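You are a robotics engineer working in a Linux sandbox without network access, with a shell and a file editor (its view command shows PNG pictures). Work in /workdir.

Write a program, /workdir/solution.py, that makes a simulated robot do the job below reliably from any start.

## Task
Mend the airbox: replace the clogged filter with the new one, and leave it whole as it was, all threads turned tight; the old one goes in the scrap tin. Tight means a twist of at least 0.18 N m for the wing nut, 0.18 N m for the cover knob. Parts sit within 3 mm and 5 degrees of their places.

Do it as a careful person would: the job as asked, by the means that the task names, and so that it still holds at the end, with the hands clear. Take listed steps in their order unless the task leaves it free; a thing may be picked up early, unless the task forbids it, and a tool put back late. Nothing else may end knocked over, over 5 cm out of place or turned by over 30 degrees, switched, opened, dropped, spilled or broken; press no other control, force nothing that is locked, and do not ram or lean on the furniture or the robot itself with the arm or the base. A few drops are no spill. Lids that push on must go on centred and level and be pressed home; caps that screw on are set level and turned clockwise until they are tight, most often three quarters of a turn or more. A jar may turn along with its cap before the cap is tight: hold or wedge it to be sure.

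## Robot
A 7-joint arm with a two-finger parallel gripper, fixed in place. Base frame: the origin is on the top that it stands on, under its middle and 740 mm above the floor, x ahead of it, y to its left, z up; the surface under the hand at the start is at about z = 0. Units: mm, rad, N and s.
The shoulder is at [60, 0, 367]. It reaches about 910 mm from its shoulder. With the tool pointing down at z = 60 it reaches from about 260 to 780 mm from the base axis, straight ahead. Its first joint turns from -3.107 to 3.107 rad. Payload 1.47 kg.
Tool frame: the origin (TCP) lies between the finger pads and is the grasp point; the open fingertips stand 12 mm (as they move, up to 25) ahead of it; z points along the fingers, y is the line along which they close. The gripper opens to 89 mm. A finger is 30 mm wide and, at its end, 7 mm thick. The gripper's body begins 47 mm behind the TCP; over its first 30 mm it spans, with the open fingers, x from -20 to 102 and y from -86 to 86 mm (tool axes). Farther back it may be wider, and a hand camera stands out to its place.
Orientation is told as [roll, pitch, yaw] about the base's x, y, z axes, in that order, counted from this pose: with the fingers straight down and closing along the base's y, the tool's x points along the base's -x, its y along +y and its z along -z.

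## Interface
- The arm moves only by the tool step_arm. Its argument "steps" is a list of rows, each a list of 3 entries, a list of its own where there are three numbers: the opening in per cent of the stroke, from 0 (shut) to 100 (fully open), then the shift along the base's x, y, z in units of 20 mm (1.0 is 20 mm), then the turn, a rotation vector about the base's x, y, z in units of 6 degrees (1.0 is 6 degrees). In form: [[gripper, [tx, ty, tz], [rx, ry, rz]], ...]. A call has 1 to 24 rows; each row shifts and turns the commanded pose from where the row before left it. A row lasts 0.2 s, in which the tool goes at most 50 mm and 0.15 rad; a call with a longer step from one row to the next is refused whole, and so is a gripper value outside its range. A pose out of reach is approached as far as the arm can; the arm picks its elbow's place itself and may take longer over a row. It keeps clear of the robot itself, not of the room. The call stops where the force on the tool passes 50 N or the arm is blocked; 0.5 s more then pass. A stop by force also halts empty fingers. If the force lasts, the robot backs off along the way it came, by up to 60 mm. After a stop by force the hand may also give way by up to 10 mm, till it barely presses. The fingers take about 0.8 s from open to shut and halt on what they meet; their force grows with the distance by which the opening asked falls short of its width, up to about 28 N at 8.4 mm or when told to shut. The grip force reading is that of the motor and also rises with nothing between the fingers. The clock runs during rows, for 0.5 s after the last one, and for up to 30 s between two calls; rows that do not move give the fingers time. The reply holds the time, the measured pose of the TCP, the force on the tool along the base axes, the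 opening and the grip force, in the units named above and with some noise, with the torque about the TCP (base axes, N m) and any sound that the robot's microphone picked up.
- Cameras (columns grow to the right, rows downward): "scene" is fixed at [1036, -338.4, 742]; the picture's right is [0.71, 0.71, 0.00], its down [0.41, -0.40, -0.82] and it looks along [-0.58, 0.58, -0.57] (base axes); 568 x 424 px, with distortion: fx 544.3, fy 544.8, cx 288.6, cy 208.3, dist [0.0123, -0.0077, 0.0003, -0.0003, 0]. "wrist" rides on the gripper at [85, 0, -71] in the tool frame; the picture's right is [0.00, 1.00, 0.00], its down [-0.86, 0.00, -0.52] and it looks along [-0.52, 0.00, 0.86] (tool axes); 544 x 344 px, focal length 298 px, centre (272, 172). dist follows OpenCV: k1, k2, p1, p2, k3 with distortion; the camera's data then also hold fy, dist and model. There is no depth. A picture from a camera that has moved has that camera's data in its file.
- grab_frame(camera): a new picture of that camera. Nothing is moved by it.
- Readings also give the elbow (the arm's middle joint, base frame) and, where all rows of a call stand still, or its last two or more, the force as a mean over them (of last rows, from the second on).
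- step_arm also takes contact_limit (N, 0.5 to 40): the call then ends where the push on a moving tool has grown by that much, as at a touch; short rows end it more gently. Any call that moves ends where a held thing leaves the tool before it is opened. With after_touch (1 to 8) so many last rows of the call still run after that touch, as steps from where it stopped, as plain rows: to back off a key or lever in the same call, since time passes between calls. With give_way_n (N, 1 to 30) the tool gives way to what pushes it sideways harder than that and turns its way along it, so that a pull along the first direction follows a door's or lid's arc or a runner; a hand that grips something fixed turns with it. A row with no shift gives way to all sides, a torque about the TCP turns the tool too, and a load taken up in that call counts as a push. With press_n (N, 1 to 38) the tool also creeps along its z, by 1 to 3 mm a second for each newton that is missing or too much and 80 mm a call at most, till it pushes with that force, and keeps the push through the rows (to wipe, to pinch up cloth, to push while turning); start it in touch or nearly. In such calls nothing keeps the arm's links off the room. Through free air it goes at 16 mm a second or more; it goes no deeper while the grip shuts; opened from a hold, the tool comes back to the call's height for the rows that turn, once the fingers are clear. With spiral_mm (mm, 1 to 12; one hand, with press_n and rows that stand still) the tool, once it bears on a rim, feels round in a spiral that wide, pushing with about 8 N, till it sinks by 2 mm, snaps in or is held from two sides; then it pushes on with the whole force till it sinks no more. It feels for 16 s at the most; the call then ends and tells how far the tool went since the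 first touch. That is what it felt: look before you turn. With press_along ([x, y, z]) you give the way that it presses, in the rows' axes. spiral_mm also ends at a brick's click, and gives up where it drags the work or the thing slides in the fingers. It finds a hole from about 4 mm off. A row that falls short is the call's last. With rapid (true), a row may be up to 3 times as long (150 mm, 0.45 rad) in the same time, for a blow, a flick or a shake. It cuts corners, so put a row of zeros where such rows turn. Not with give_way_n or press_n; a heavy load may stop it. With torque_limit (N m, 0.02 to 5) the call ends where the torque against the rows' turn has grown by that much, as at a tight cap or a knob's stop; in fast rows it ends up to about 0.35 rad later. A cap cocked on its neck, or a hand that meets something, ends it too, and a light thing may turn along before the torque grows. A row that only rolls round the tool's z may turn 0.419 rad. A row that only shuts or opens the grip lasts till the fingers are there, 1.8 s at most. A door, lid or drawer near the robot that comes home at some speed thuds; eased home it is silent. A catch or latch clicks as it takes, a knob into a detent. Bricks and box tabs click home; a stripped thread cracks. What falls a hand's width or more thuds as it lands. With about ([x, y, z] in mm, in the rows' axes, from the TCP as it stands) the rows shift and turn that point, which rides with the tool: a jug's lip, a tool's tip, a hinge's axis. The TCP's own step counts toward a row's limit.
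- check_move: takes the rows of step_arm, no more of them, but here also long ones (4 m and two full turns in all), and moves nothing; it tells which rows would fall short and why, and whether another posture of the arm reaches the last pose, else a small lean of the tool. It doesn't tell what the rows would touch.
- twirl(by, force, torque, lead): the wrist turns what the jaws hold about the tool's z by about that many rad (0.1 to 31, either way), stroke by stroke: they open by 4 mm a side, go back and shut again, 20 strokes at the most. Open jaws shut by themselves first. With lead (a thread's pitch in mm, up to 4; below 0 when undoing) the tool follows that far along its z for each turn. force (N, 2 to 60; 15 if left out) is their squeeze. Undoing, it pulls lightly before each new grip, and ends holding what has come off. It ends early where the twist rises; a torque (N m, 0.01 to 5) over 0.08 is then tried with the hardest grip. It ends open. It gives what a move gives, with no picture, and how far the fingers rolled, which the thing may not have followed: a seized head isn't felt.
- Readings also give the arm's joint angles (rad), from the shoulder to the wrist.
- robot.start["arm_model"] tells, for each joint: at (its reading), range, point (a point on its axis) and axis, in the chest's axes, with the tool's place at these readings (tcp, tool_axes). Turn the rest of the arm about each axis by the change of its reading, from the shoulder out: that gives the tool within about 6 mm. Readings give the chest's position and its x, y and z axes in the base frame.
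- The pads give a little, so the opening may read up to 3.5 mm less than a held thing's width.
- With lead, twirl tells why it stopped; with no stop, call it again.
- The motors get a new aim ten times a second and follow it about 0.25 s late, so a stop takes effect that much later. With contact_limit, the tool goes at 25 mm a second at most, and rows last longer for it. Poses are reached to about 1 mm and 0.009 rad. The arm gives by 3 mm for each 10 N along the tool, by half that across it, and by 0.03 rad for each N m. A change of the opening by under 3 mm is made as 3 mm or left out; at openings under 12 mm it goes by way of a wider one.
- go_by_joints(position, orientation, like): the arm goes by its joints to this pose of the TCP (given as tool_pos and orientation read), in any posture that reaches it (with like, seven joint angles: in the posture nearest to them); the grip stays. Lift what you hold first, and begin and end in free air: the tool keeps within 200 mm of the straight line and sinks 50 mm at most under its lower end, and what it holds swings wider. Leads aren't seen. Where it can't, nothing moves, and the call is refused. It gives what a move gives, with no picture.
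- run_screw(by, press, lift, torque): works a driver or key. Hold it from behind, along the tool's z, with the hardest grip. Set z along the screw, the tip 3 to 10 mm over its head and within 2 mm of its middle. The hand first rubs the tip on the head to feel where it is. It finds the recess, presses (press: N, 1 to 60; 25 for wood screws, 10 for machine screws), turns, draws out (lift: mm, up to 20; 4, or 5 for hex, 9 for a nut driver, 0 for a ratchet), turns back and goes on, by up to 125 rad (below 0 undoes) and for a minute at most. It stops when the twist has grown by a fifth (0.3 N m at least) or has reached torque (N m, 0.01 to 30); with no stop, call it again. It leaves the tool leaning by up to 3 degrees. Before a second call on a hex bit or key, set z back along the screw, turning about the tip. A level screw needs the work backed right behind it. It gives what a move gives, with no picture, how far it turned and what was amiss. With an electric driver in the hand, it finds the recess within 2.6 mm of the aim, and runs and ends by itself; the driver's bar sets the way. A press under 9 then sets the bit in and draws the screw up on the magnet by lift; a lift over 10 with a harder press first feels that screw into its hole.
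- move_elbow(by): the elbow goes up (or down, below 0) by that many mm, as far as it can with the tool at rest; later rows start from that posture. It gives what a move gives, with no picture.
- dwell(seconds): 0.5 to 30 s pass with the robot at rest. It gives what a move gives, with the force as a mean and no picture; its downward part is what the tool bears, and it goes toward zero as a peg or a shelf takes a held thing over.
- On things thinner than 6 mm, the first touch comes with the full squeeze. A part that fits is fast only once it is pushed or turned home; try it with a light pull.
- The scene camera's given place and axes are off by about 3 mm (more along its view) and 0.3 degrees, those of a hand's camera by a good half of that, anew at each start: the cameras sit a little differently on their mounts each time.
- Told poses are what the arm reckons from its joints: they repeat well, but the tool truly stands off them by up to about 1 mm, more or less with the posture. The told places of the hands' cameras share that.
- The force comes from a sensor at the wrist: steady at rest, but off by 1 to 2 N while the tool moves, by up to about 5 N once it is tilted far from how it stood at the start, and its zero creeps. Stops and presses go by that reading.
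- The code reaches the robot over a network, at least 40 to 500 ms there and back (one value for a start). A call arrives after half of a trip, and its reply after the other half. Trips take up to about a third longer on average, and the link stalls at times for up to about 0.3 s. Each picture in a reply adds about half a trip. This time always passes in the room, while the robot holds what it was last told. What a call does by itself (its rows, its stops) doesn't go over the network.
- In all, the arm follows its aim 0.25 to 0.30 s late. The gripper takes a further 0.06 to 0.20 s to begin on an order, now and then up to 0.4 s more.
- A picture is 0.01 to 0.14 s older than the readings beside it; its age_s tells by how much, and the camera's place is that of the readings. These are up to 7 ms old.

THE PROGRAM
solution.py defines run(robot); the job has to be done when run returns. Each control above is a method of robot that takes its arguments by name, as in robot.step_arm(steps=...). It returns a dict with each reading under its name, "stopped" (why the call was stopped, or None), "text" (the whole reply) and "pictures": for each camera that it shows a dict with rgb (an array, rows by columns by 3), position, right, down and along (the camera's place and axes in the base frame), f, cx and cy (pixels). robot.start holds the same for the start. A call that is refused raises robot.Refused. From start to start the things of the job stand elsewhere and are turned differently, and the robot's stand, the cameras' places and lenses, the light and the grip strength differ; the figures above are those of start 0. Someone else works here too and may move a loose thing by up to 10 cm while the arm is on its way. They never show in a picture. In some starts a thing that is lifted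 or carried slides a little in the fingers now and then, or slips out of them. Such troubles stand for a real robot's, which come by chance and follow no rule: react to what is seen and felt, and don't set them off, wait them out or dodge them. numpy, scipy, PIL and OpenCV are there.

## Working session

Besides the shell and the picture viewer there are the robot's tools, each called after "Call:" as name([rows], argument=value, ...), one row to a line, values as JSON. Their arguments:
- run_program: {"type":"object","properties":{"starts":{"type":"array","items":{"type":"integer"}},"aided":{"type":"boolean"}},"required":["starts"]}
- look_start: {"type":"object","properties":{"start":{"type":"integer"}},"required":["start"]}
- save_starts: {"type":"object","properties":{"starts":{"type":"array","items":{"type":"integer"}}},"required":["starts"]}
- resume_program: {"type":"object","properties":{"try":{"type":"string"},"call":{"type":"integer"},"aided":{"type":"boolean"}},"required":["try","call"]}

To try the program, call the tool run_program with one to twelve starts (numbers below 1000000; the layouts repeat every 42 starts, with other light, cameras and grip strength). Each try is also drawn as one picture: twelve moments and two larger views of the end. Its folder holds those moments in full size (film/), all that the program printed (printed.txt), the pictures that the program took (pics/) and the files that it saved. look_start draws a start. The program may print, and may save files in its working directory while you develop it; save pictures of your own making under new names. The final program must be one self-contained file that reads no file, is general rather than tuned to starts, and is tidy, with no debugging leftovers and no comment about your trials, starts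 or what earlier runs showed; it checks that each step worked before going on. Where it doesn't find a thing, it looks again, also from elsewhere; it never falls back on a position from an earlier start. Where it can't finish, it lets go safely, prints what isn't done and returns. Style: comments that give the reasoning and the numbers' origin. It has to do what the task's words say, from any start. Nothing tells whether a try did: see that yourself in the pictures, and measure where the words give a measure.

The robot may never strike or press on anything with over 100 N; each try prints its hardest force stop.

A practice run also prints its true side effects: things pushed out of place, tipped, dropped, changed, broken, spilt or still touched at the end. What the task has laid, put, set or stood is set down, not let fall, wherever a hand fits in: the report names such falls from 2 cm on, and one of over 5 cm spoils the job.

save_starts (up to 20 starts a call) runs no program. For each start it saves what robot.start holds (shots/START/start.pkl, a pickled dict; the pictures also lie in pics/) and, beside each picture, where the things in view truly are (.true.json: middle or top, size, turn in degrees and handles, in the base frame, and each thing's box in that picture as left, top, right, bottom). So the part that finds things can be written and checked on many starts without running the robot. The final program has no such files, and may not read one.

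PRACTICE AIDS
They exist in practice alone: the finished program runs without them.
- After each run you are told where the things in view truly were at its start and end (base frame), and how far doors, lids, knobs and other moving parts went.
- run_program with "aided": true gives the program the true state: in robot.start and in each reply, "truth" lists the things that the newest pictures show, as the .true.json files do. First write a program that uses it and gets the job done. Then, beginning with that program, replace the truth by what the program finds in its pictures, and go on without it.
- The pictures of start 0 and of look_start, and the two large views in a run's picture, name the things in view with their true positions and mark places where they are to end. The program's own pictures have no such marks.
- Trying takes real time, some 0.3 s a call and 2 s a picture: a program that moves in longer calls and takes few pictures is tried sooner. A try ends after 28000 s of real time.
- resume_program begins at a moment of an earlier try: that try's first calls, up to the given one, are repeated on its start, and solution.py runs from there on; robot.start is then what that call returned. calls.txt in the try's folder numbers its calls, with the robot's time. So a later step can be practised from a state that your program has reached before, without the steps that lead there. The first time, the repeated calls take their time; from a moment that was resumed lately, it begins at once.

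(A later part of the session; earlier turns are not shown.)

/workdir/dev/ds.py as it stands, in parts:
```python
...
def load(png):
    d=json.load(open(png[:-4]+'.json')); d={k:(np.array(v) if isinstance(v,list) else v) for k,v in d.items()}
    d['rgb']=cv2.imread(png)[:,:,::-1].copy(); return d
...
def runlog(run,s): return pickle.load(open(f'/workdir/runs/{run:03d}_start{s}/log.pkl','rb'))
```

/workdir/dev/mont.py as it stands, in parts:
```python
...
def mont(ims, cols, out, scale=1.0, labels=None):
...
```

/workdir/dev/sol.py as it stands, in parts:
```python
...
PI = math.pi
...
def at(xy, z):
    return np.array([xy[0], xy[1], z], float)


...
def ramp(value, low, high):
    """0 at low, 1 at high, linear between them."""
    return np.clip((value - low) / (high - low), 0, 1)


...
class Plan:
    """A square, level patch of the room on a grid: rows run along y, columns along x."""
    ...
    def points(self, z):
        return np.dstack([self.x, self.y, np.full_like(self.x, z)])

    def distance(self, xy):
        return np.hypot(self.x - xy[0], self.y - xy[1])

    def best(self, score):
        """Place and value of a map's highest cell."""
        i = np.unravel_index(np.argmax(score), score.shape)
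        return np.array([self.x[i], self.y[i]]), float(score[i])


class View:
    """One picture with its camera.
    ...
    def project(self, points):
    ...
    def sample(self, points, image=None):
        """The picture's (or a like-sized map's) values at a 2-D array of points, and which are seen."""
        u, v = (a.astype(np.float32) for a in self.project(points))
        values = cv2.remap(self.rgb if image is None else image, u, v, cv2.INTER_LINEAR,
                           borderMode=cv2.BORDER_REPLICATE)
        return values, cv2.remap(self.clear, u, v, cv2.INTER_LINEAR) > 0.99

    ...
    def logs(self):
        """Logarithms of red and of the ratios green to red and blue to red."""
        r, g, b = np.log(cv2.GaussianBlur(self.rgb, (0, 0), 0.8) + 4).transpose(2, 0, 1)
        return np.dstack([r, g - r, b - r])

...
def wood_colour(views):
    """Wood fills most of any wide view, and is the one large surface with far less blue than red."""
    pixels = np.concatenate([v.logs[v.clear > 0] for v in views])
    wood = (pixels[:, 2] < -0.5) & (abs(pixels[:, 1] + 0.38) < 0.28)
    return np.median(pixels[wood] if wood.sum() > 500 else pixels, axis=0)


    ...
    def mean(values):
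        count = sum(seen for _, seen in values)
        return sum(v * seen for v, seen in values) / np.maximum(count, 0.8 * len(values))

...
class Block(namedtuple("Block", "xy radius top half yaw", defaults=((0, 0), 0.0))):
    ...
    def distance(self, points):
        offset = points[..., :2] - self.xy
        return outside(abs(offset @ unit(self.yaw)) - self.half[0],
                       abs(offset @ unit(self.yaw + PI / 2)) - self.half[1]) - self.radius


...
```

```bash
cd /workdir && cat src/60_job.py dev/x_aided.py dev/x_log.py dev/build.py dev/ds.py
```

```text
# ---------------------------------------------------------------- the job

TRAVEL_Z = 240  # empty fingers pass 25 mm over the closed airbox
THREAD_START = {KNOB: 175, NUT: 135.5}  # height of the underside where the thread takes
# A stroke brings the same shape back between the fingers: five of six lobes, or the other wing.
STROKE_ANGLE = {KNOB: 5 * PI / 3, NUT: PI}
LEAD = 1 / (2 * PI)  # mm for each rad
TIGHT = 0.3  # N m: the 0.18 asked, and more than the 0.08 by which a reading scatters


class Job:
    def __init__(self, robot):
        self.robot, self.arm = robot, Arm(robot)
        self.axis = self.room = None
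        self.wings = 0.0
        self.heading = {}

    # ---- moving about

    def travel(self, pose, z=TRAVEL_Z):
        """Go up, and across until over a pose."""
        arm = self.arm
        if arm.pose.tcp[2] < z - 2:
            arm.move(arm.pose.at_height(z))
        if not pose.pitch and not arm.pose.pitch:
            turn = yaw_for(arm.pose.tcp, yaw_for(pose.tcp, pose.yaw)) - arm.pose.yaw
            if abs(turn) > 0.8:
                arm.roll(turn)
        arm.move(pose.at_height(z))
        arm.tidy_elbow()

    def best_pose(self, poses, width, ignore, top=TRAVEL_Z):
        """The pose with most room, also for the way down to it; of equals, the least turn from here."""
        def score(pose):
            merit = min(self.room.merit(p, width, ignore) for p in (pose, pose.at_height(top)))
            return merit - 2 * abs(pose.yaw - self.arm.pose.yaw)
        return max(poses, key=score)

    def upright(self, xy, z, yaw=0.0, period=PI / 12):
        """All upright poses at a place whose yaw is `yaw` and a whole number of periods."""
        middle = yaw_for(xy, 0)
        first = middle + wrap(yaw - middle, period)
        count = int(PI / period) + 1
        return [Pose(at(xy, z), first + k * period) for k in range(-count, count + 1)
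                if abs(first + k * period - middle) < 2.8]

    def grasp(self, part, pose):
        """From over a part, go down and close on it; True if it is held."""
        arm = self.arm
        arm.open_to(part.opening)
        arm.move(pose.at_height(pose.tcp[2] + 32), step=30)
        self.hook(part, "pre")
        if arm.feel(pose.tcp[2]):
            return False
        self.hook(part, "at")
        arm.open_to(0)
        return -4 < arm.width - part.width < 2.5

    def release(self, part):
        self.arm.open_to(part.opening)
        self.arm.move(self.arm.pose.at_height(self.arm.pose.tcp[2] + 35), step=20)

    def lift(self, part, z):
        """Draw a part straight up, stopping if it catches."""
        if self.arm.feel(z, limit=12):
            raise Trouble(f"the {part.name} catches on something")

    def set_down(self, part, floor):
        """Lower the held part until it stands; False if it meets something well above the floor."""
        arm = self.arm
        rest = floor + part.hold
        arm.move(arm.pose.at_height(min(rest + 55, arm.pose.tcp[2])), step=30)
        return not arm.feel(rest + 8) and arm.feel(rest - 6, step=1.5, limit=3)

    # ---- threads

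    def unscrew(self, part, yaw, period):
        """Turn a part off the stud, stroke by stroke; ends with it held."""
        arm, stroke = self.arm, STROKE_ANGLE[part]
        pose = min(self.upright(self.axis, part.seat + part.hold, yaw, period),
                   key=lambda p: abs(yaw_for(self.axis, p.yaw) - stroke / 2))
        self.travel(pose)
        arm.open_to(part.opening)
        arm.move(pose.at_height(pose.tcp[2] + 32), step=30)
        if arm.feel(pose.tcp[2]):
            raise Trouble(f"the fingers do not pass over the {part.name}")
        for n in range(round(12 * 2 * PI / stroke)):
            arm.open_to(0)
            arm.roll(stroke)
            # A light pull tells whether the thread still holds.
            if not arm.feel(arm.pose.tcp[2] + 9, step=1.5, limit=7):
                return
            arm.open_to(part.opening)
            arm.roll(-stroke)
            arm.move(pose.at_height(part.hold + min(part.seat + (n + 1) * stroke * LEAD, THREAD_START[part])))
        raise Trouble(f"the {part.name} does not come off")

    def screw_on(self, part):
        """Turn the held part, which rests on the start of its thread, until it is tight."""
        arm, stroke = self.arm, STROKE_ANGLE[part]
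        pose = arm.pose._replace(tcp=at(self.axis, 0))
        for n in range(round(12 * 2 * PI / stroke)):
            end = pose.yaw - stroke
            while arm.pose.yaw > end + 0.02:
                if arm.roll(end - arm.pose.yaw, torque_limit=0.22) and self.tighten():
                    return
            arm.open_to(part.opening)
            arm.roll(pose.yaw - arm.pose.yaw)
            arm.move(pose.at_height(part.hold + max(THREAD_START[part] - (n + 1) * stroke * LEAD, part.seat)))
            arm.open_to(0)
        raise Trouble(f"the {part.name} does not get tight")

    def tighten(self):
        """After a stop by torque, go on in steps of about 0.06 N m; True once two readings show it tight."""
        readings = []
        for _ in range(14):
            self.arm.roll(-0.05)
            readings.append(self.arm.reading["wrist_torque"][2])
            if sum(torque > TIGHT for torque in readings) == 2:
                return True
            if len(readings) > 5 and max(readings[-3:]) < 0.1:
                break
        return False

    # ---- the parts on the stud

    def take_off(self, part):
        arm = self.arm
        if part is SEAL:
            self.wings = self.look_at_wings()
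        if part in THREAD_START:
            self.unscrew(part, *((self.wings, PI) if part is NUT else (0, PI / 12)))
        else:
            # The seal sits between the nut's wings, so the fingers go either side of those.
            poses = self.upright(self.axis, part.seat + part.hold, *((self.wings, PI) if part is SEAL else ()))
            pose = self.best_pose(poses, part.opening, ["airbox"])
            self.travel(pose)
            if not self.grasp(part, pose):
                raise Trouble(f"the {part.name} is not on the airbox")
            self.heading[part] = -pose.yaw
        self.lift(part, STUD_TOP + 12 + part.hold)

    def park(self, part):
        arm = self.arm
        pose = self.best_pose(self.upright(self.room.blocks[part.name].xy, part.hold), part.opening, [part.name])
        self.travel(pose, arm.pose.tcp[2])
        if not self.set_down(part, 0):
            raise Trouble(f"the {part.name} cannot be set down")
        self.heading[part] = self.heading.get(part, 0) + pose.yaw
        self.release(part)

    def fetch(self, part):
        arm = self.arm
        for _ in range(3):
            xy, wings = self.sight(part)
            pose = self.best_pose(self.upright(xy, part.hold, *((wings, PI) if part is NUT else ())), part.opening, [part.name])
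            arm.move(pose.at_height(arm.pose.tcp[2]))
            if self.grasp(part, pose):
                break
            self.release(part)
        else:
            raise Trouble(f"the {part.name} was missed")
        self.heading[part] -= pose.yaw
        del self.room.blocks[part.name]
        arm.move(pose.at_height(STUD_TOP + 12 + part.hold), step=30)

    def slide_on(self, part, rest):
        """Lower the held part along the stud until its underside is at `rest`."""
        arm = self.arm
        for _ in range(4):
            if not arm.feel(rest + part.hold + 5, step=3):
                arm.feel(rest + part.hold - 4, step=1.5, limit=3)
            if arm.tcp[2] < rest + part.hold + 1.5:
                return
            arm.spiral()
            if arm.tcp[2] < rest + part.hold + 1.0:
                return
        raise Trouble(f"the {part.name} does not go on")

    def put_on(self, part):
        arm, z = self.arm, part.seat + part.hold
        if part in THREAD_START:
            pose = Pose(at(self.axis, z), yaw_for(self.axis, -STROKE_ANGLE[part] / 2))
        elif part is SEAL:
            pose = self.best_pose(self.upright(self.axis, z, self.wings, PI), part.opening, ["airbox"])
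        else:
            pose = min(self.upright(self.axis, z, period=0.02), key=lambda p: abs(wrap(p.yaw + self.heading[part])))
        self.travel(pose, arm.pose.tcp[2])
        self.slide_on(part, THREAD_START.get(part, part.seat))
        if part in THREAD_START:
            self.screw_on(part)
        if part is NUT:
            self.wings = arm.pose.yaw
        self.release(part)

    # ---- the filters

    @staticmethod
    def on_wall(xy, floor, yaw, side, pitch):
        """The pose that has a filter's wall between the pads, their patch of contact at its mid line."""
        offset = 9.5 * math.sin(pitch) * unit(yaw) + side * 43.3 * unit(yaw + PI / 2)
        return Pose(at(xy + offset, floor + OLD_FILTER.hold), yaw, pitch)

    def plan_filter(self, source, target, grips, yaw=None):
        """Choose the grip and the yaws for taking a filter from one (xy, floor, name) to another."""
        top = STUD_TOP + 12 + OLD_FILTER.hold

        def options(place, grip, yaws):
            xy, floor, name = place
            poses = [self.on_wall(xy, floor, y, *grip) for y in yaws or yaw_for(xy, np.arange(-2.7, 2.8, 0.3))]
            merits = [min(self.room.merit(p, OLD_FILTER.opening, [name]) for p in (pose, pose.at_height(top)))
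                      for pose in poses]
            return list(zip(merits, poses))

        plans = [(min(m, n) + 0.05 * (m + n) - 2 * abs(a.yaw - b.yaw) - 10 * abs(grip[1]), grip, a, b)
                 for grip in grips for firsts, lasts in [(options(source, grip, yaw), options(target, grip, None))]
                 for m, a in firsts for n, b in lasts]
        for _, grip, a, b in sorted(plans, key=lambda plan: -plan[0])[:200]:
            if all(ease(a.towards(b, t).at_height(top)) > 0 for t in np.linspace(0, 1, 9)):
                return grip, a, b
        raise Trouble("no way is found to carry the filter")

    def scrap_old_filter(self):
        arm, part = self.arm, OLD_FILTER
        tin = self.sight_tin()
        grips = [(side, pitch) for side in (-1, 1) for pitch in (-0.42, 0.44, 0.6)]
        grip, a, b = self.plan_filter((self.axis, part.seat, "airbox"), (tin.xy, TIN_FLOOR, "tin"), grips)
        self.travel(a)
        if not self.grasp(part, a):
            raise Trouble("the old filter was missed")
        self.lift(part, STUD_TOP + 12 + part.hold)
        # Set 5 mm off the middle, so that the outer finger has room inside the tin.
        b = b._replace(tcp=b.tcp - at(5 * grip[0] * unit(b.yaw + PI / 2), 0))
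        self.travel(b, arm.pose.tcp[2])
        if not self.set_down(part, TIN_FLOOR):
            raise Trouble("the old filter does not go into the tin")
        self.release(part._replace(opening=35))
        self.room.blocks["tin"] = tin._replace(top=TIN_FLOOR + part.height)
        self.travel(a)

    def fit_new_filter(self):
        arm, part = self.arm, NEW_FILTER
        for _ in range(3):
            xy, _ = self.sight(part)
            grips = [(side, pitch) for side in (-1, 1) for pitch in (-0.42, 0.44)]
            grip, a, b = self.plan_filter((xy, 0, part.name), (self.axis, part.seat, "airbox"), grips)
            self.travel(a)
            if self.grasp(part, a):
                break
            self.release(part)
        else:
            raise Trouble("the new filter was missed")
        del self.room.blocks[part.name]
        arm.move(a.at_height(STUD_TOP + 12 + part.hold), step=30)
        self.travel(b, arm.pose.tcp[2])
        self.slide_on(part, part.seat)
        self.release(part)

    def run(self):
        self.survey()
        stack = (KNOB, COVER, SEAL, NUT, LID)
        for part in (COVER, LID, NUT, KNOB, SEAL):
            self.room.reserve(part)
        for part in stack:
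            self.take_off(part)
            self.park(part)
        self.scrap_old_filter()
        self.fit_new_filter()
        for part in reversed(stack):
            self.fetch(part)
            self.put_on(part)
        self.travel(self.arm.pose, 300)


TN={'cover knob':'cover knob','cover':'airbox cover','seal':'stud seal','wing nut':'wing nut','filter lid':'filter lid','new filter':'new filter','clogged filter':'clogged filter'}
SEEN={}; BUSY=set()
def note(e):
    for x in e['truth']:
        c=x.get('centre') or x.get('top'); old=SEEN.get(x['name'])
        if old and x['name'] not in BUSY and gap(c,old.get('centre') or old.get('top'))>6:
            print('MOVED',x['name'],round(gap(c,old.get('centre') or old.get('top'))),'seen at',e.get('tag'),'#',NCALL[0])
        SEEN[x['name']]=x
    return e
def tr(name):
    m=[k for k in SEEN if k==TN.get(name,name)] or [k for k in SEEN if name.split()[-1] in k]
    return SEEN[m[0]]
def show(e,*names):
    for x in e['truth']:
        if any(TN.get(n,n)==x['name'] for n in names) and 'centre' in x:
            say('   TRUTH',e['tag'],x['name'],x['centre'],'yaw',x['yaw'],'tilt',x['tilt'],'in tool',np.round((np.array(x['centre'])-e['tcp'])@e['axes'],1).tolist())
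class Aided(Job):
    def survey(self):
        arm=self.arm
        note(self.robot.start); t=np.array(tr('cover')['centre'][:2])
        d=t-SHOULDER[:2]; r=np.linalg.norm(d); c=SHOULDER[:2]+d*min(1,600/r)
        sgn=np.sign(arm.reading['joint angles'][6]); arm.open_to(89)
        arm.move(Pose(at(c,400),yaw_for(c,sgn*0.75*PI))); V=[]
        for i in range(4):
            if i: arm.roll(sgn*PI/2)
            e=note(snap(self,'high')); V.append(View(e['pic'],hand=(e['tcp'],e['axes'],e['width'])))
        arm.tidy_elbow()
        arm.move(arm.pose._replace(tcp=at(t,290))); arm.move(arm.pose.at_height(235))
        for i in range(4):
            if i: arm.roll(-sgn*PI/2)
            note(snap(self,'near'))
        w=wood_colour(V)
        for v in V: v.wood=w
        self.axis=t; tin=tr('air scrap')
        self.room=Room(t,V,{'airbox':Block(t,78,188),'new filter':Block(np.array(tr('new filter')['centre'][:2]),58,46),'tin':Block(np.array(tin['top'][:2]),0,28,(75,75),np.radians(tin['yaw']))})
    def look_at_wings(self):
        self.arm.open_to(89)
        self.travel(self.best_pose(self.upright(self.axis,TRAVEL_Z),89,['airbox']))
        self.arm.move(self.arm.pose.at_height(212))
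        e=note(snap(self,'wings')); say('names',[x['name'] for x in e['truth']]); show(e,'wing nut','seal')
        return np.radians(tr('wing nut')['yaw'])
    def sight(self,part):
        arm=self.arm; xy=self.room.blocks[part.name].xy
        for i in range(3):
            z=part.height+70
            if part is NEW_FILTER:
                poses=[Pose(at(xy,z+40),yaw_for(xy,q),p) for q in np.arange(-2.4,2.5,0.4) for p in (0,-0.3)]
            else: poses=self.upright(xy,z)
            pose=self.best_pose(poses,89,[part.name])
            arm.grip=100
            if i==0: self.travel(pose); show(note(snap(self,'far '+part.name)),part.name)
            arm.move(pose); e=note(snap(self,'look '+part.name)); show(e,part.name)
            x=tr(part.name); new=np.array(x['centre'][:2]); moved=gap(new,xy); xy=new
            if moved<8: break
        self.room.blocks[part.name]=self.room.blocks[part.name]._replace(xy=xy)
        return xy,np.radians(x['yaw'])
    def sight_tin(self):
        arm=self.arm; b=self.room.blocks['tin']; arm.grip=100
        self.travel(self.best_pose(self.upright(self.axis,TRAVEL_Z),89,['airbox']))
        e=note(snap(self,'bare filter'))
        d=b.xy-self.axis; yaw=math.atan2(d[1],d[0]); c=self.axis+0.4*d
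        c=SHOULDER[:2]+(c-SHOULDER[:2])*min(1,670/gap(c,SHOULDER))
        pose=min(self.upright(c,260),key=lambda p:abs(wrap(p.yaw-yaw)))
        self.travel(pose,260); note(snap(self,'look tin')); tin=tr('air scrap')
        self.room.blocks['tin']=b._replace(xy=np.array(tin['top'][:2]),yaw=np.radians(tin['yaw']))
        return self.room.blocks['tin']
    def grasp(self,part,pose):
        ok=super().grasp(part,pose); show(note(snap(self,'grasped '+part.name,rest=False)),part.name)
        if ok: BUSY.add(TN[part.name])
        return ok
    def hook(self,part,tag): show(note(snap(self,tag+' '+part.name)),part.name)
    def lift(self,part,z):
        BUSY.add(TN[part.name])
        super().lift(part,z); show(note(snap(self,'lifted '+part.name)),part.name)
    def set_down(self,part,floor):
        show(note(snap(self,'carried '+part.name)),part.name)
        return super().set_down(part,floor)
    def slide_on(self,part,rest):
        show(note(snap(self,'over stud '+part.name)),part.name)
        return super().slide_on(part,rest)
    def release(self,part):
        super().release(part); show(note(snap(self,'released '+part.name)),part.name); BUSY.clear()
traced(Aided,'survey','take_off','park','fetch','put_on','scrap_old_filter','fit_new_filter','slide_on','screw_on','unscrew','tighten','set_down','sight')
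def run(robot):
    job=Aided(robot)
    try: job.run(); print('DONE')
    except Exception as ex:
        say(traceback.format_exc()); print('FAIL',repr(ex),[f.name for f in traceback.extract_tb(ex.__traceback__)][2:],'#',NCALL[0])
        try: job.arm.call('dwell',seconds=2); show(snap(job,'fail'),*TN); show(snap(job,'fail','scene'),*TN)
        except Exception: pass
    pickle.dump(LOG,open('log.pkl','wb'))
# ======== development logger
import pickle,traceback,functools
LOG=[]; TXT=open('log.txt','w'); DEPTH=[0]
def say(*a): print(*a,file=TXT,flush=True)
def short(r):
    skip=('clock','elbow','chest position','chest axes','joints allow','contact_force' if 'mean force' in r else 'zzz')
    t=' | '.join(l for l in r['text'].split('\n') if not l.startswith(skip))
    for a,b in (('contact_force','F'),('wrist_torque','T'),('orientation','o'),('tool_pos','p'),('mean force','mF'),('grip_force','g'),('width','w'),('joint angles','q'),(', ',','),(': ',':'),(' | ',' ')): t=t.replace(a,b)
    return t.replace("the force on the tool changed by as much as was asked; the commanded pose now lies on the row's line,as far along as the tool got",'TOUCH')
NCALL=[0]
_call=Arm.call
def _logged(self,control,**k):
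    st=_call(self,control,**k); NCALL[0]+=1
    rows=k.get('steps'); d=''
    if rows: d=f"n{len(rows)} g{rows[0][0]:.0f} d{np.round(20*np.sum([r[1] for r in rows],0),1).tolist()} r{np.round(np.radians(6*np.sum([r[2] for r in rows],0)),2).tolist()}".replace(' ','',0).replace(', ',',')
    say(f"  #{NCALL[0]} {self.reading['clock']:.0f}",control[:4],d,','.join(f'{a[:6]}={b}' for a,b in k.items() if a!='steps'),short(self.reading))
    return st
Arm.call=_logged
def snap(job,tag,cam='wrist',rest=True):
    arm=job.arm
    if rest: arm.rest(1)
    r=job.robot.grab_frame(camera=cam); NCALL[0]+=1
    e=dict(tag=tag,pic=r['pictures'][cam],tcp=arm.tcp,axes=arm.axes,width=arm.width,truth=r.get('truth',[]),clock=arm.reading['clock'],call=NCALL[0],cam=cam)
    LOG.append(e); return e
def traced(cls,*names):
    for n in names:
        def deco(f,n=n):
            @functools.wraps(f)
            def g(self,*a,**k):
                say('>'*(DEPTH[0]+1),n,*[x.name for x in a if isinstance(x,Part)],f'#{NCALL[0]}'); DEPTH[0]+=1
                try: return f(self,*a,**k)
                finally: DEPTH[0]-=1
            return g
        setattr(cls,n,deco(getattr(cls,n)))
import glob,sys
src=''.join(open(f).read() for f in sorted(glob.glob('/workdir/src/*.py'))).rstrip()+'\n'
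open('/workdir/dev/sol.py','w').write(src)
if len(sys.argv)>1:
    if sys.argv[1]=='final': open('/workdir/solution.py','w').write(src)
    else: open('/workdir/solution.py','w').write(src+'\n\n'+''.join(open('/workdir/dev/'+f).read() for f in sys.argv[1:]))
import json,cv2,numpy as np,pickle,glob,os
def load(png):
    d=json.load(open(png[:-4]+'.json')); d={k:(np.array(v) if isinstance(v,list) else v) for k,v in d.items()}
    d['rgb']=cv2.imread(png)[:,:,::-1].copy(); return d
def shot(i): return pickle.load(open(f'/workdir/shots/{i}/start.pkl','rb'))
def truth(i):
    t={}
    for c in ('scene','wrist'):
        for x in json.load(open(f'/workdir/shots/{i}/pics/000_{c}.true.json'))['things']: t[x['name']]=x
    return t
def runlog(run,s): return pickle.load(open(f'/workdir/runs/{run:03d}_start{s}/log.pkl','rb'))
```

```bash
cd /workdir && cat dev/mont.py dev/t_box.py dev/lg.py && python3 -c "
import sys; sys.path.insert(0,'dev')
from ds import *
L=runlog(21,4)
for i,e in enumerate(L): print(i,e['tag'],np.round(e['tcp']).astype(int).tolist(),round(e['width'],1),end=' ; ')
print()
print(L[0]['truth'])
print({k:v for k,v in L[0]['pic'].items() if k!='rgb'})
"
```

```text
import cv2, sys, numpy as np
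def mont(ims, cols, out, scale=1.0, labels=None):
    h=max(i.shape[0] for i in ims); w=max(i.shape[1] for i in ims)
    rows=(len(ims)+cols-1)//cols
    M=np.zeros((rows*h,cols*w,3),np.uint8)
    for k,i in enumerate(ims):
        r,c=divmod(k,cols)
        i=i.copy()
        if i.ndim==2: i=cv2.cvtColor(i,cv2.COLOR_GRAY2BGR)
        if labels: cv2.putText(i,str(labels[k]),(4,18),0,0.6,(0,255,0),2)
        M[r*h:r*h+i.shape[0],c*w:c*w+i.shape[1]]=i
    if scale!=1: M=cv2.resize(M,None,fx=scale,fy=scale,interpolation=cv2.INTER_AREA if scale<1 else cv2.INTER_CUBIC)
    cv2.imwrite(out,M)
if __name__=='__main__':
    out=sys.argv[1]; cols=int(sys.argv[2]); sc=float(sys.argv[3])
    fs=sys.argv[4:]
    mont([cv2.imread(f) for f in fs],cols,out,sc,[f.split('/')[-1][:-4] for f in fs])
from ds import *; from sol import *; import time
R0=np.diag([-1.,1,-1])
for i in range(30):
    s=shot(i); T=truth(i)['cover knob']['centre']
    plan=Plan([60,0],800,10); t=time.time()
    out=[]
    for c in ('scene','wrist'):
        v=View(s['pictures'][c],hand=(np.array(s['tool_pos']),R0,s['width']) if c=='wrist' else None)
        sc=airbox_scores(v,plan)*(plan.distance([60,0])>250)
        xy,b=plan.best(sc); sc[plan.distance(xy)<100]=0
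        out.append(f"{c} err {gap(xy,T):.0f} {b:.2f} 2nd {plan.best(sc)[1]:.2f}")
    print(i,*out,end=' | ' if i%2==0 else '\n')
print(time.time()-t)
v=View(s['pictures']['wrist'],hand=(np.array(s['tool_pos']),R0,s['width']))
cv2.imwrite('/tmp/a.png',(v.rgb[:,:,::-1]+60*(1-v.clear[...,None])*[0,1,0]).clip(0,255).astype('u1'))
import sys,re
# lg.py run start from_pattern [n lines] : compact log
run,s,pat=sys.argv[1:4]; n=int(sys.argv[4]) if len(sys.argv)>4 else 30
L=open(f'/workdir/runs/{int(run):03d}_start{s}/log.txt').read().split('\n')
i=next(k for k,l in enumerate(L) if re.search(pat,l))
for l in L[i:i+n]:
    l=re.sub(r' q:\[[^]]*\]','',l); l=l.replace('-0.0,','0,').replace('0.0,','0,').replace('-0.0]','0]').replace('0.0]','0]').replace(' step','').replace(' d[0,0,0]','').replace(' r[0,0,0]','')
    l=re.sub(r'o:\[[^,]*,[^,]*,([^]]*)\]',r'o:\1',l) if '-o' not in sys.argv else l
    print(l.strip()[:330])
0 high [430, 240, 400] 88.8 ; 1 high [430, 241, 400] 88.8 ; 2 high [430, 240, 400] 88.8 ; 3 high [430, 241, 400] 88.8 ; 4 near [430, 240, 235] 88.8 ; 5 near [430, 240, 236] 88.8 ; 6 near [430, 241, 235] 88.8 ; 7 near [430, 241, 235] 88.8 ; 8 lifted cover knob [430, 240, 219] 34.4 ; 9 carried cover knob [709, 110, 219] 34.4 ; 10 released cover knob [710, 110, 63] 52.4 ; 11 pre cover [430, 240, 215] 60.4 ; 12 at cover [430, 240, 182] 60.4 ; 13 grasped cover [430, 240, 182] 40.0 ; 14 lifted cover [430, 240, 306] 40.0 ; 15 carried cover [380, 50, 307] 40.0 ; 16 released cover [380, 50, 151] 60.4 ; 17 wings [430, 240, 212] 88.8 ; 18 pre seal [430, 240, 199] 34.4 ; 19 at seal [430, 240, 168] 34.4 ; 20 grasped seal [430, 240, 167] 14.8 ; 21 lifted seal [430, 240, 219] 14.8 ; 22 carried seal [680, 40, 219] 14.8 ; 23 released seal [680, 40, 63] 34.0 ; 24 lifted wing nut [430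, 240, 219] 16.4 ; 25 carried wing nut [530, -60, 219] 16.4 ; 26 released wing nut [530, -60, 62] 52.8 ; 27 pre filter lid [429, 240, 173] 52.8 ; 28 at filter lid [430, 240, 141] 52.8 ; 29 grasped filter lid [430, 240, 141] 34.0 ; 30 lifted filter lid [429, 240, 228] 34.0 ; 31 carried filter lid [570, 60, 228] 34.0 ; 32 released filter lid [570, 60, 71] 54.0 ; 33 bare filter [430, 240, 240] 88.8 ; 34 look tin [514, 239, 260] 88.8 ; 35 pre clogged filter [472, 251, 144] 45.2 ; 36 at clogged filter [472, 251, 112] 45.2 ; 37 grasped clogged filter [472, 251, 112] 27.2 ; 38 lifted clogged filter [472, 251, 236] 27.2 ; 39 carried clogged filter [673, 253, 236] 27.2 ; 40 released clogged filter [673, 253, 84] 35.2 ; 41 far new filter [250, 250, 240] 88.8 ; 42 look new filter [250, 250, 156] 88.8 ; 43 pre new filter [230, 211, 78] 45.2 ; 44 at new filter [230, 211, 46] 45.2 ; 45 grasped new filter [230, 210, 46] 27.2 ; 46 over stud new filter [408, 203, 238] 27.2 ; 47 released new filter [405, 200, 147] 45.2 ; 48 far filter lid [570, 59, 240] 88.4 ; 49 look filter lid [570, 60, 93] 88.4 ; 50 pre filter lid [571, 60, 68] 53.6 ; 51 at filter lid [571, 60, 36] 53.6 ; 52 grasped filter lid [571, 60, 36] 34.0 ; 53 over stud filter lid [430, 240, 228] 34.0 ; 54 released filter lid [430, 240, 176] 54.0 ; 55 far wing nut [530, -60, 240] 88.8 ; 56 look wing nut [530, -60, 89] 88.8 ; 57 pre wing nut [530, -61, 60] 52.8 ; 58 at wing nut [530, -61, 28] 52.8 ; 59 grasped wing nut [529, -61, 28] 16.8 ; 60 over stud wing nut [430, 240, 219] 16.8 ; 61 released wing nut [429, 240, 192] 52.8 ; 62 far seal [680, 40, 239] 88.8 ; 63 look seal [680, 40, 82] 88.8 ; 64 pre seal [681, 40, 59] 34.0 ; 65 at seal [682, 40, 27] 34.0 ; 66 grasped seal [682, 40, 27] 12.0 ; 67 over stud seal [430, 240, 219] 12.0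 ; 68 released seal [428, 238, 201] 33.6 ; 69 far cover [380, 50, 240] 88.8 ; 70 look cover [380, 50, 174] 88.8 ; 71 pre cover [381, 50, 148] 60.0 ; 72 at cover [382, 50, 116] 60.0 ; 73 grasped cover [382, 50, 116] 38.4 ; 74 over stud cover [430, 240, 308] 38.4 ; 75 released cover [430, 240, 217] 60.4 ; 76 far cover knob [710, 110, 240] 88.8 ; 77 look cover knob [710, 110, 90] 88.8 ; 78 pre cover knob [710, 111, 60] 52.0 ; 79 at cover knob [710, 111, 28] 52.0 ; 80 grasped cover knob [710, 111, 28] 34.4 ; 81 over stud cover knob [430, 240, 219] 34.4 ; 82 released cover knob [430, 240, 231] 52.4 ; 
[{'name': 'new filter', 'centre': [250.0, 249.0, 23.0], 'size': [116.0, 116.0, 46.0], 'yaw': 149.0, 'tilt': 0, 'foot_top_z': [0.0, 46.0]}, {'name': 'airbox cover', 'centre': [430.0, 240.0, 117.0], 'size': [140.0, 140.0, 103.0], 'yaw': 0.0, 'tilt': 0, 'foot_top_z': [66.0, 169.0]}, {'name': 'cover knob', 'centre': [430.0, 240.0, 178.0], 'size': [34.0, 34.0, 19.0], 'yaw': 0.0, 'tilt': 0, 'foot_top_z': [169.0, 188.0]}, {'name': 'air scrap', 'top': [637.0, 239.0, 4.0], 'size': [144.0, 144.0], 'yaw': -22.0}, {'name': 'leaflet', 'centre': [452.0, 472.0, 133.0], 'size': [420.0, 193.0, 265.0], 'yaw': 1.0, 'tilt': 0, 'foot_top_z': [0.0, 265.0]}, {'name': 'scrap tin', 'centre': [637.0, 239.0, 14.0], 'size': [150.0, 150.0, 28.0], 'yaw': -22.0, 'tilt': 0, 'foot_top_z': [0.0, 28.0]}]
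{'position': array([347.6, 258.3, 472.3]), 'right': array([0.2054, 0.9787, 0.001 ]), 'down': array([ 0.839 , -0.1766,  0.5146]), 'along': array([ 0.5037, -0.1049, -0.8575]), 'f': 298.0, 'cx': 272.0, 'cy': 172.0, 'age_s': 0.049}
```

View /workdir/start0/pics/000_scene.png

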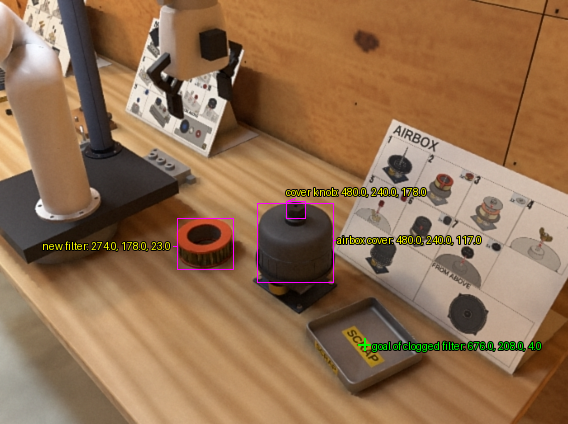

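```bash
cd /workdir && cat > dev/ml.py <<'E'
import sys; sys.path.insert(0,'/workdir/dev')
from ds import *; from mont import mont
# ml.py run start cols scale idx...
run,s,cols,sc=int(sys.argv[1]),int(sys.argv[2]),int(sys.argv[3]),float(sys.argv[4])
L=runlog(run,s); I=[int(a) for a in sys.argv[5:]]
mont([L[i]['pic']['rgb'][:,:,::-1] for i in I],cols,'/tmp/a.png',sc,[f"{i} {L[i]['tag']}" for i in I])
E
python3 dev/ml.py 21 4 4 0.8 0 1 4 5 8 14 17 21 24 30 33 34 38 42 43 46
```

```text
(no output)
```

View /tmp/a.png

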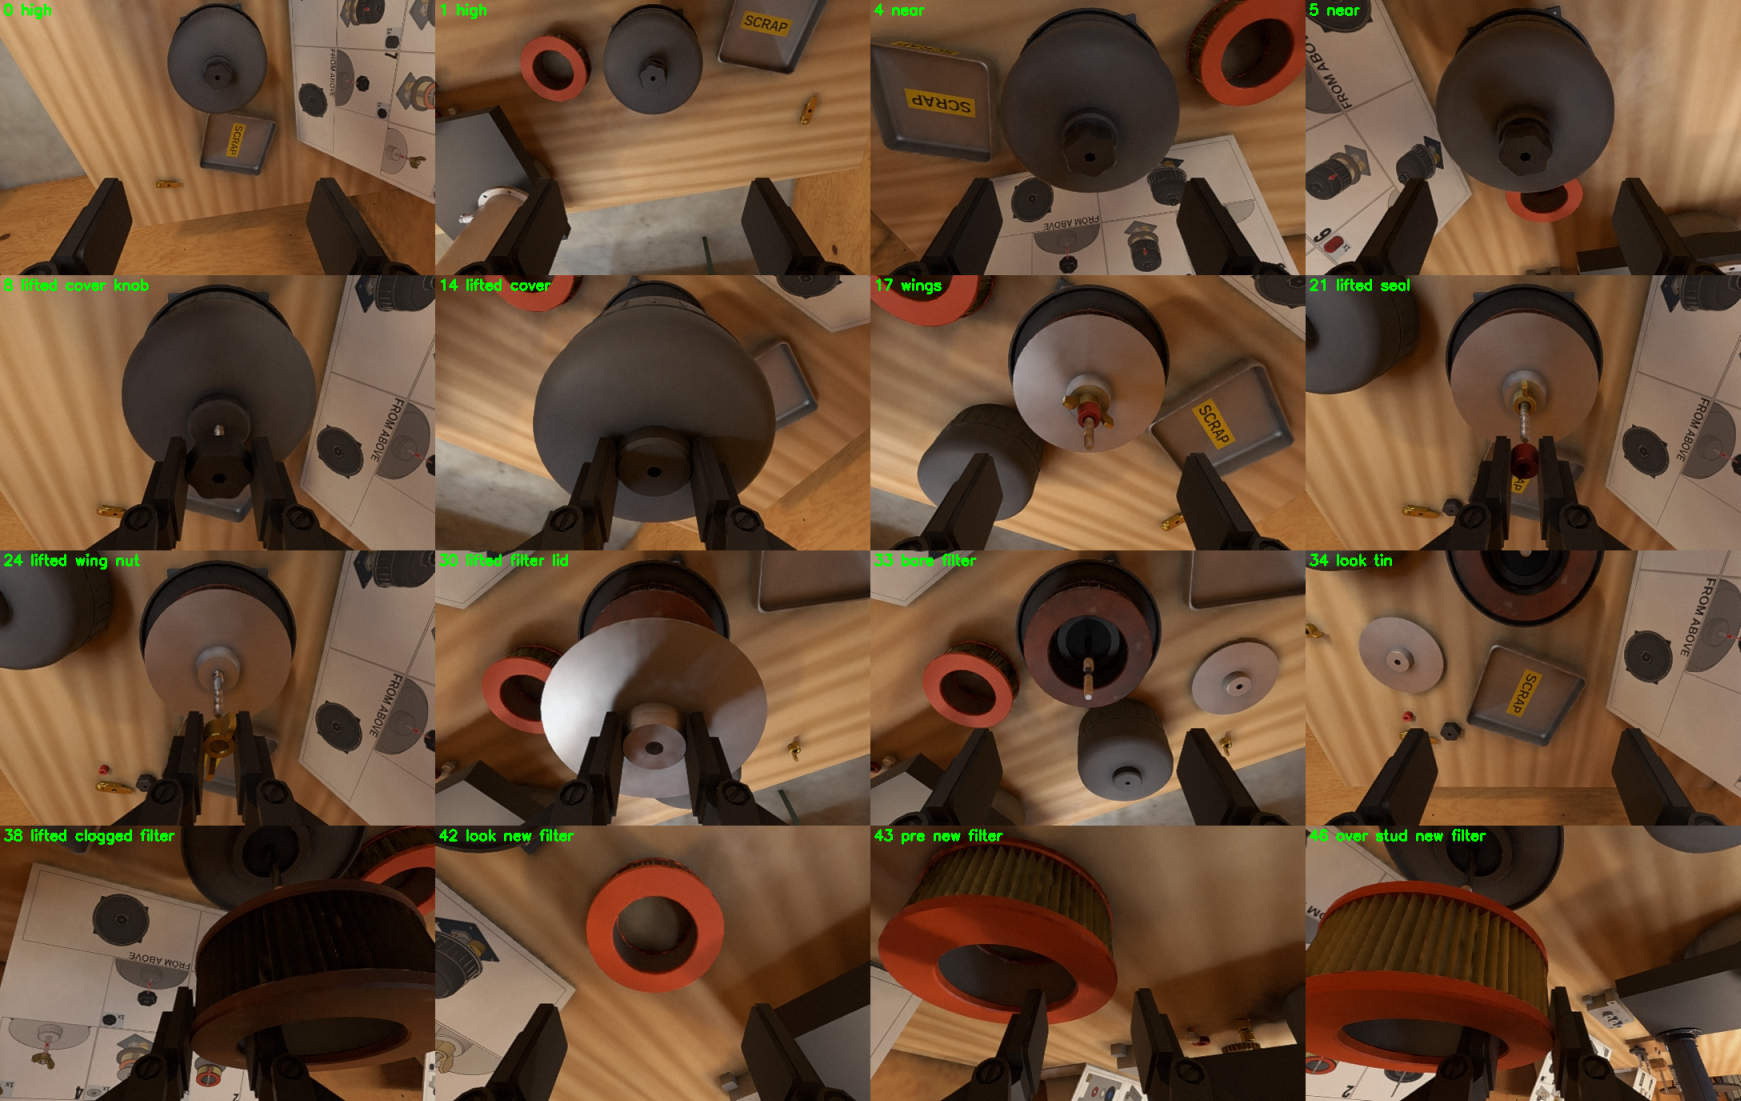

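```bash
cd /workdir && python3 dev/ml.py 21 4 4 0.8 48 49 50 51 55 56 57 58 62 63 64 65 76 77 78 79 69 70 71 72
```

```text
(no output)
```

View /tmp/a.png

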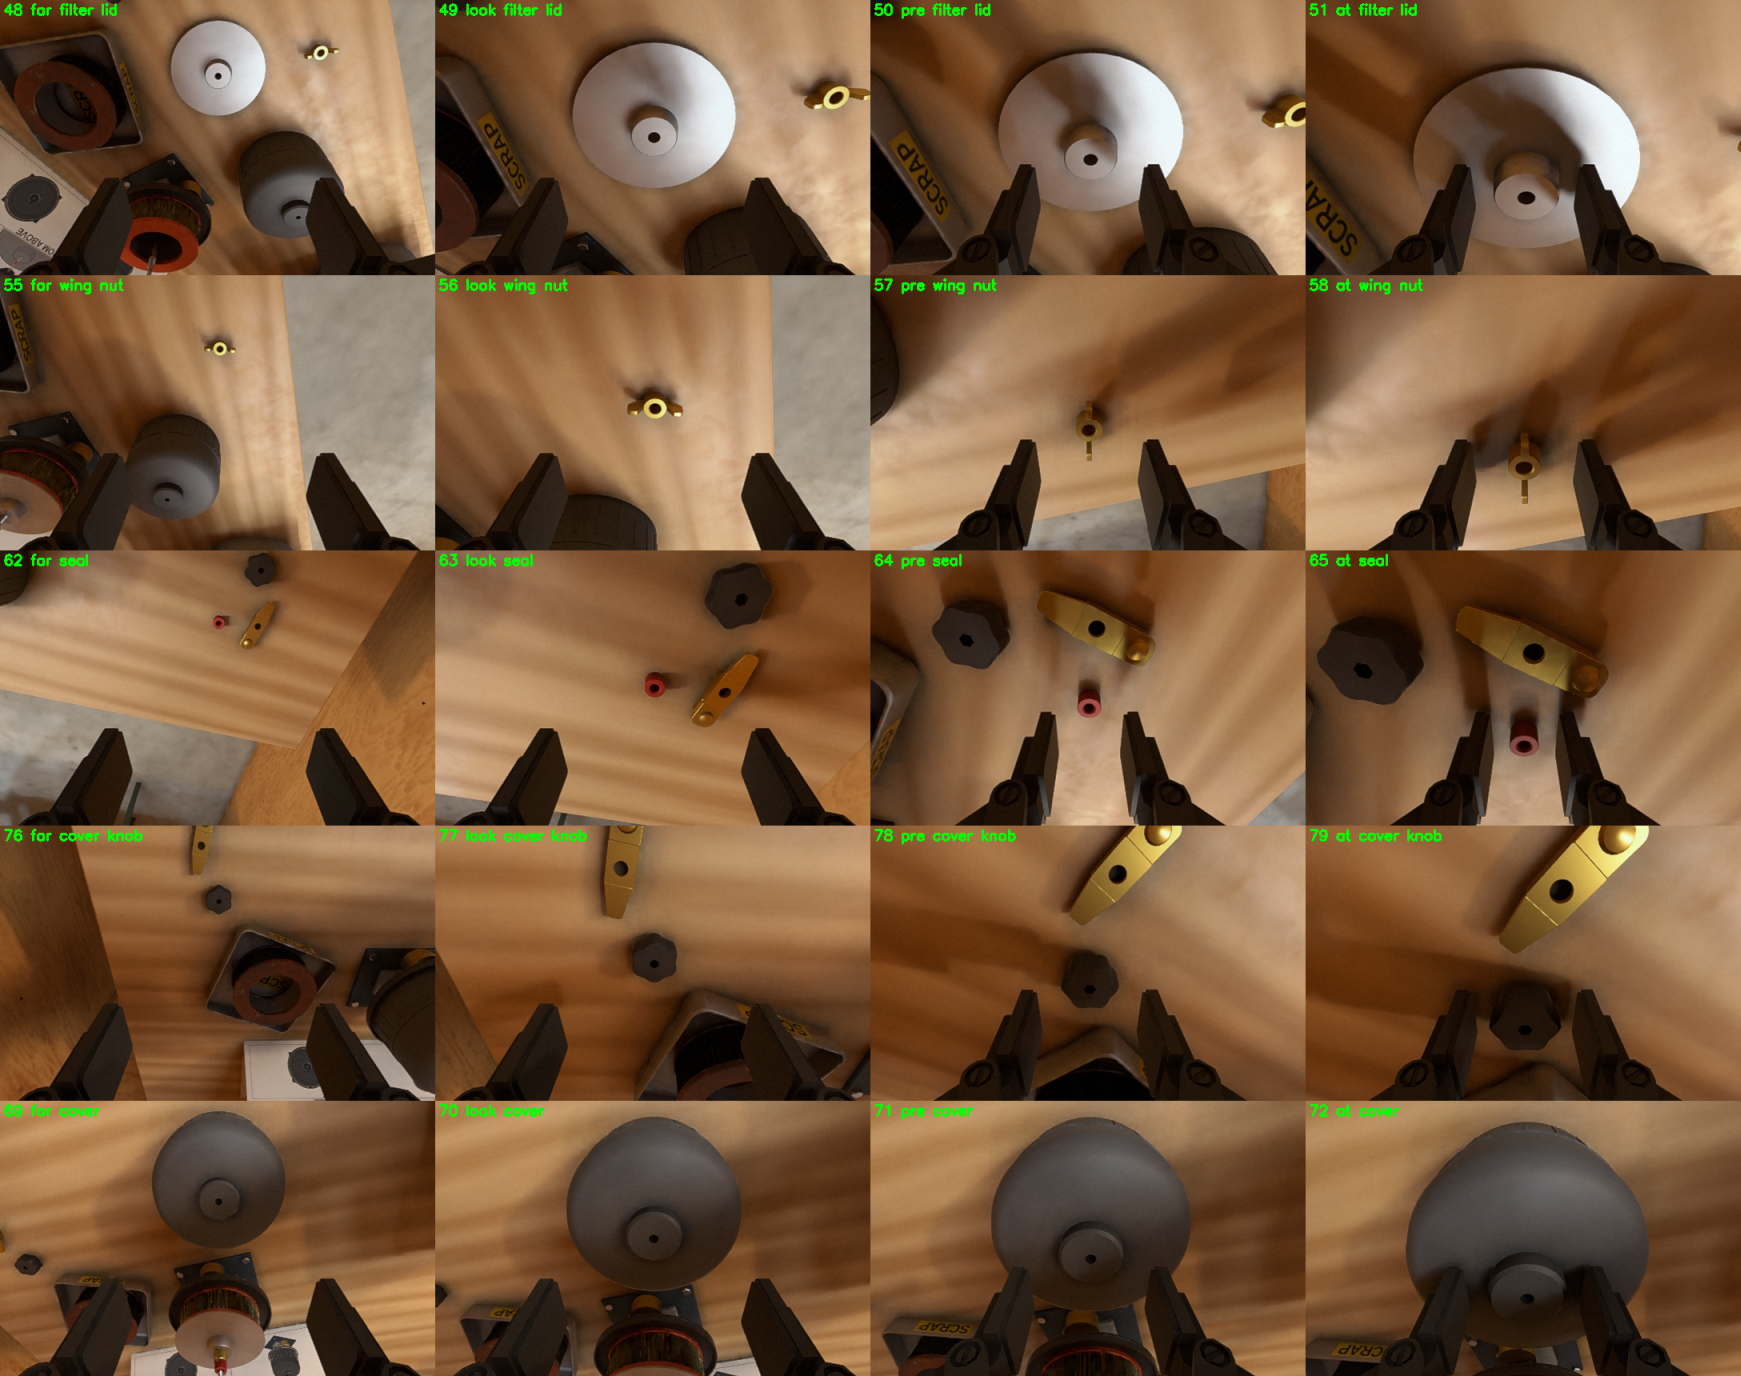

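```bash
cd /workdir
cat > dev/t_cal.py <<'E'
from ds import *; from sol import *; import time,sys
def ring(plan,radius,width):
    k=Plan((0,0),radius+2.5*width,plan.step); d=k.distance((0,0))
    return np.exp(-0.5*((d-radius)/width)**2), np.arctan2(k.y,k.x)
def conv(a,k): return cv2.filter2D(a.astype(np.float32),-1,k.astype(np.float32),borderType=cv2.BORDER_CONSTANT)
def hole_map(view,plan,radius,z):
    red,seen=view.sample(plan.points(z),view.logs[...,0].copy())
    k=Plan((0,0),radius+4,plan.step); d=k.distance((0,0)); a=np.arctan2(k.y,k.x)
    inner=ramp(d,radius,radius-1); outer=ramp(d,radius,radius+1)*ramp(d,radius+3.5,radius+2.5)
    c=conv(red,inner/inner.sum())
    S=[]
    for t in np.arange(6)*PI/3:
        w=outer*np.maximum(np.cos(a-t)-0.5,0); S.append(conv(red,w/w.sum())-c)
    S=np.array(S); ok=conv(seen,outer/outer.sum())>0.99
    return S.min(0)*ok,S.mean(0)*ok
def calib(views,axis):
    obs=[]
    for v in views:
        plan=Plan(axis,12,0.5); mn,me=hole_map(v,plan,3.3,188); xy,s=plan.best(mn)
        plan=Plan(xy,10,0.1); mn,me=hole_map(v,plan,3.3,188); xy,s2=plan.best(me*(plan.distance(xy)<1.5))
        obs.append((v,xy,s))
    def res(p):
        out=[]
        for v,xy,s in obs:
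            w=View.__new__(View); w.picture=v.picture
            told=np.array([v.picture[k] for k in ("right","down","along")],float)
            w.origin=np.array(v.picture['position'])+p[:3]@told; w.axes=Rotation.from_rotvec(p[3:6]).as_matrix()@told
            out+=list((np.array(w.project(p[6:9]))-v.project(at(xy,188)))/0.4)
        return np.r_[out,p[:3]/2,p[3:6]/0.003,(p[8]-188)/0.5]
    r=least_squares(res,np.r_[np.zeros(6),axis,188])
    return r.x,obs,r.fun[:-7]*0.4
def mk(e,mount=np.zeros(6),wood=None): return View(e['pic'],mount,(e['tcp'],e['axes'],e['width']),wood)
if __name__=='__main__':
    CAL={}
    for f in sorted(glob.glob('/workdir/runs/0[12][019]_start*/log.pkl')):
        if '/01' in f and '019' not in f: continue
        L=pickle.load(open(f,'rb')); T=[x for e in L for x in e['truth'] if x['name']=='cover knob'][0]['centre']
        V=[mk(e) for e in L if e['tag'] in('high','near')]
        p,obs,r=calib(V,np.array(T[:2]))
        CAL[f]=(p,wood_colour(V[:4]))
        print(f.split('/')[3],'axis',np.round(p[6:]-[*T[:2],188],1),'t',np.round(p[:3],1),'r',np.round(np.degrees(p[3:6]),2),'rms px %.2f max %.2f'%(r.std(),abs(r).max()),'minscore hi %.2f near %.2f'%(min(o[2] for o in obs[:4]),min(o[2] for o in obs[4:])))
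    pickle.dump(CAL,open('/workdir/dev/cal.pkl','wb'))
E
python3 dev/build.py; cd dev; time python3 t_cal.py
```

```text
019_start1 axis [-0.2 -1.1 -0.2] t [ 0.2  1.1 -2.7] r [-0.2  -0.12  0.07] rms px 0.36 max 0.77 minscore hi 0.36 near 1.19
019_start10 axis [ 1.4 -0.1 -0. ] t [-0.7 -0.8 -1. ] r [-0.08  0.05  0.03] rms px 0.36 max 0.88 minscore hi 0.55 near 1.31
019_start11 axis [-1.5  0.3 -0. ] t [-2.   0.3  0.1] r [ 0.03 -0.03 -0.05] rms px 0.55 max 1.71 minscore hi 0.23 near 1.29
019_start12 axis [-0.7  0.6  0.2] t [-1.1 -1.7  1.7] r [0.08 0.07 0.02] rms px 0.31 max 0.81 minscore hi 0.33 near 1.28
019_start15 axis [-0.4 -0.9  0.1] t [-0.7  0.2  1.3] r [0.06 0.15 0.08] rms px 0.18 max 0.40 minscore hi 0.47 near 1.34
019_start20 axis [-0.9  1.7  0.1] t [ 2.  -1.1  0.5] r [0.02 0.09 0.09] rms px 0.34 max 0.94 minscore hi 0.44 near 1.29
019_start21 axis [-0.8 -1.2 -0.1] t [ 0.8  0.1 -2.4] r [-0.11 -0.02 -0.  ] rms px 0.25 max 0.43 minscore hi 0.53 near 1.41
019_start26 axis [ 0.9  0.4 -0.1] t [ 0.2 -0.7 -2.2] r [-0.16 -0.03 -0.02] rms px 0.37 max 1.13 minscore hi 0.48 near 1.47
019_start29 axis [ 0.8 -0.  -0. ] t [-0.2  0.7 -0.2] r [-0.01 -0.14 -0.09] rms px 0.39 max 0.84 minscore hi 0.24 near 1.20
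019_start4 axis [-0.2  0.5 -0.1] t [-0.7 -0.7 -2.2] r [-0.15  0.06  0.03] rms px 0.25 max 0.55 minscore hi 0.54 near 1.49
019_start5 axis [-1.   2.2 -0.1] t [ 0.6  0.9 -1.3] r [-0.05 -0.12 -0.07] rms px 0.37 max 1.10 minscore hi 0.39 near 1.34
019_start6 axis [0.8 0.7 0. ] t [-0.5 -1.9 -0.5] r [-0.08  0.07  0.03] rms px 0.27 max 0.74 minscore hi 0.38 near 1.30
020_start1 axis [-0.1 -1.2 -0.2] t [ 0.   1.2 -2.6] r [-0.22 -0.14  0.08] rms px 0.29 max 0.61 minscore hi 0.39 near 1.21
020_start11 axis [-1.6  0.4 -0. ] t [-2.1  0.3 -0.3] r [ 0.   -0.02 -0.04] rms px 0.45 max 1.25 minscore hi 0.29 near 1.25
020_start20 axis [-0.8  1.6  0.1] t [ 1.8 -1.1  0.3] r [-0.    0.04  0.04] rms px 0.39 max 0.95 minscore hi 0.38 near 1.20
020_start6 axis [0.8 0.8 0. ] t [-0.5 -1.9 -0.8] r [-0.09  0.11  0.06] rms px 0.26 max 0.45 minscore hi 0.46 near 1.29
021_start10 axis [ 1.4 -0.  -0. ] t [-0.6 -0.8 -0.7] r [-0.05  0.06  0.03] rms px 0.35 max 0.94 minscore hi 0.61 near 1.36
021_start12 axis [-0.9  0.6  0.1] t [-1.1 -1.7  1.6] r [0.06 0.04 0.01] rms px 0.46 max 1.21 minscore hi 0.23 near 1.29
021_start13 axis [-0.8  0.7  0. ] t [ 2.1 -0.4  0.4] r [0.02 0.01 0.03] rms px 0.30 max 0.50 minscore hi 0.64 near 1.50
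021_start15 axis [-0.3 -1.   0. ] t [-0.8  0.1  0.2] r [0.05 0.14 0.1 ] rms px 0.31 max 0.71 minscore hi 0.30 near 1.36
021_start2 axis [-0.5 -0.8 -0. ] t [-2.4 -0.2 -0.9] r [-0.06  0.13  0.05] rms px 0.29 max 0.82 minscore hi 0.47 near 1.41
021_start20 axis [-0.8  1.6  0.1] t [ 1.9 -1.   0.7] r [0.01 0.05 0.06] rms px 0.29 max 0.53 minscore hi 0.48 near 1.17
021_start3 axis [-0.4 -0.3 -0.1] t [ 0.  -0.7 -1.4] r [-0.1  -0.02 -0.01] rms px 0.17 max 0.37 minscore hi 0.57 near 1.31
021_start4 axis [-0.   0.4 -0.1] t [-0.4 -0.8 -2.4] r [-0.15  0.09  0.05] rms px 0.22 max 0.50 minscore hi 0.55 near 1.49
021_start5 axis [-0.8  2.2 -0.1] t [ 0.6  0.7 -1.1] r [-0.04 -0.1  -0.05] rms px 0.36 max 0.95 minscore hi 0.39 near 1.29
021_start7 axis [ 0.6 -0.6 -0. ] t [ 0.1 -1.5 -1. ] r [-0.1  -0.02 -0.01] rms px 0.25 max 0.72 minscore hi 0.55 near 1.44
021_start8 axis [ 0.7  0.5 -0.1] t [-1.9 -0.8 -1.7] r [-0.12  0.08  0.02] rms px 0.25 max 0.55 minscore hi 0.52 near 1.34
021_start9 axis [-0.5  0.7 -0.1] t [ 0.6 -0.6 -2.1] r [-0.14 -0.1  -0.05] rms px 0.22 max 0.43 minscore hi 0.37 near 1.18
real	0m7.875s
user	0m7.433s
sys	0m0.508s
```

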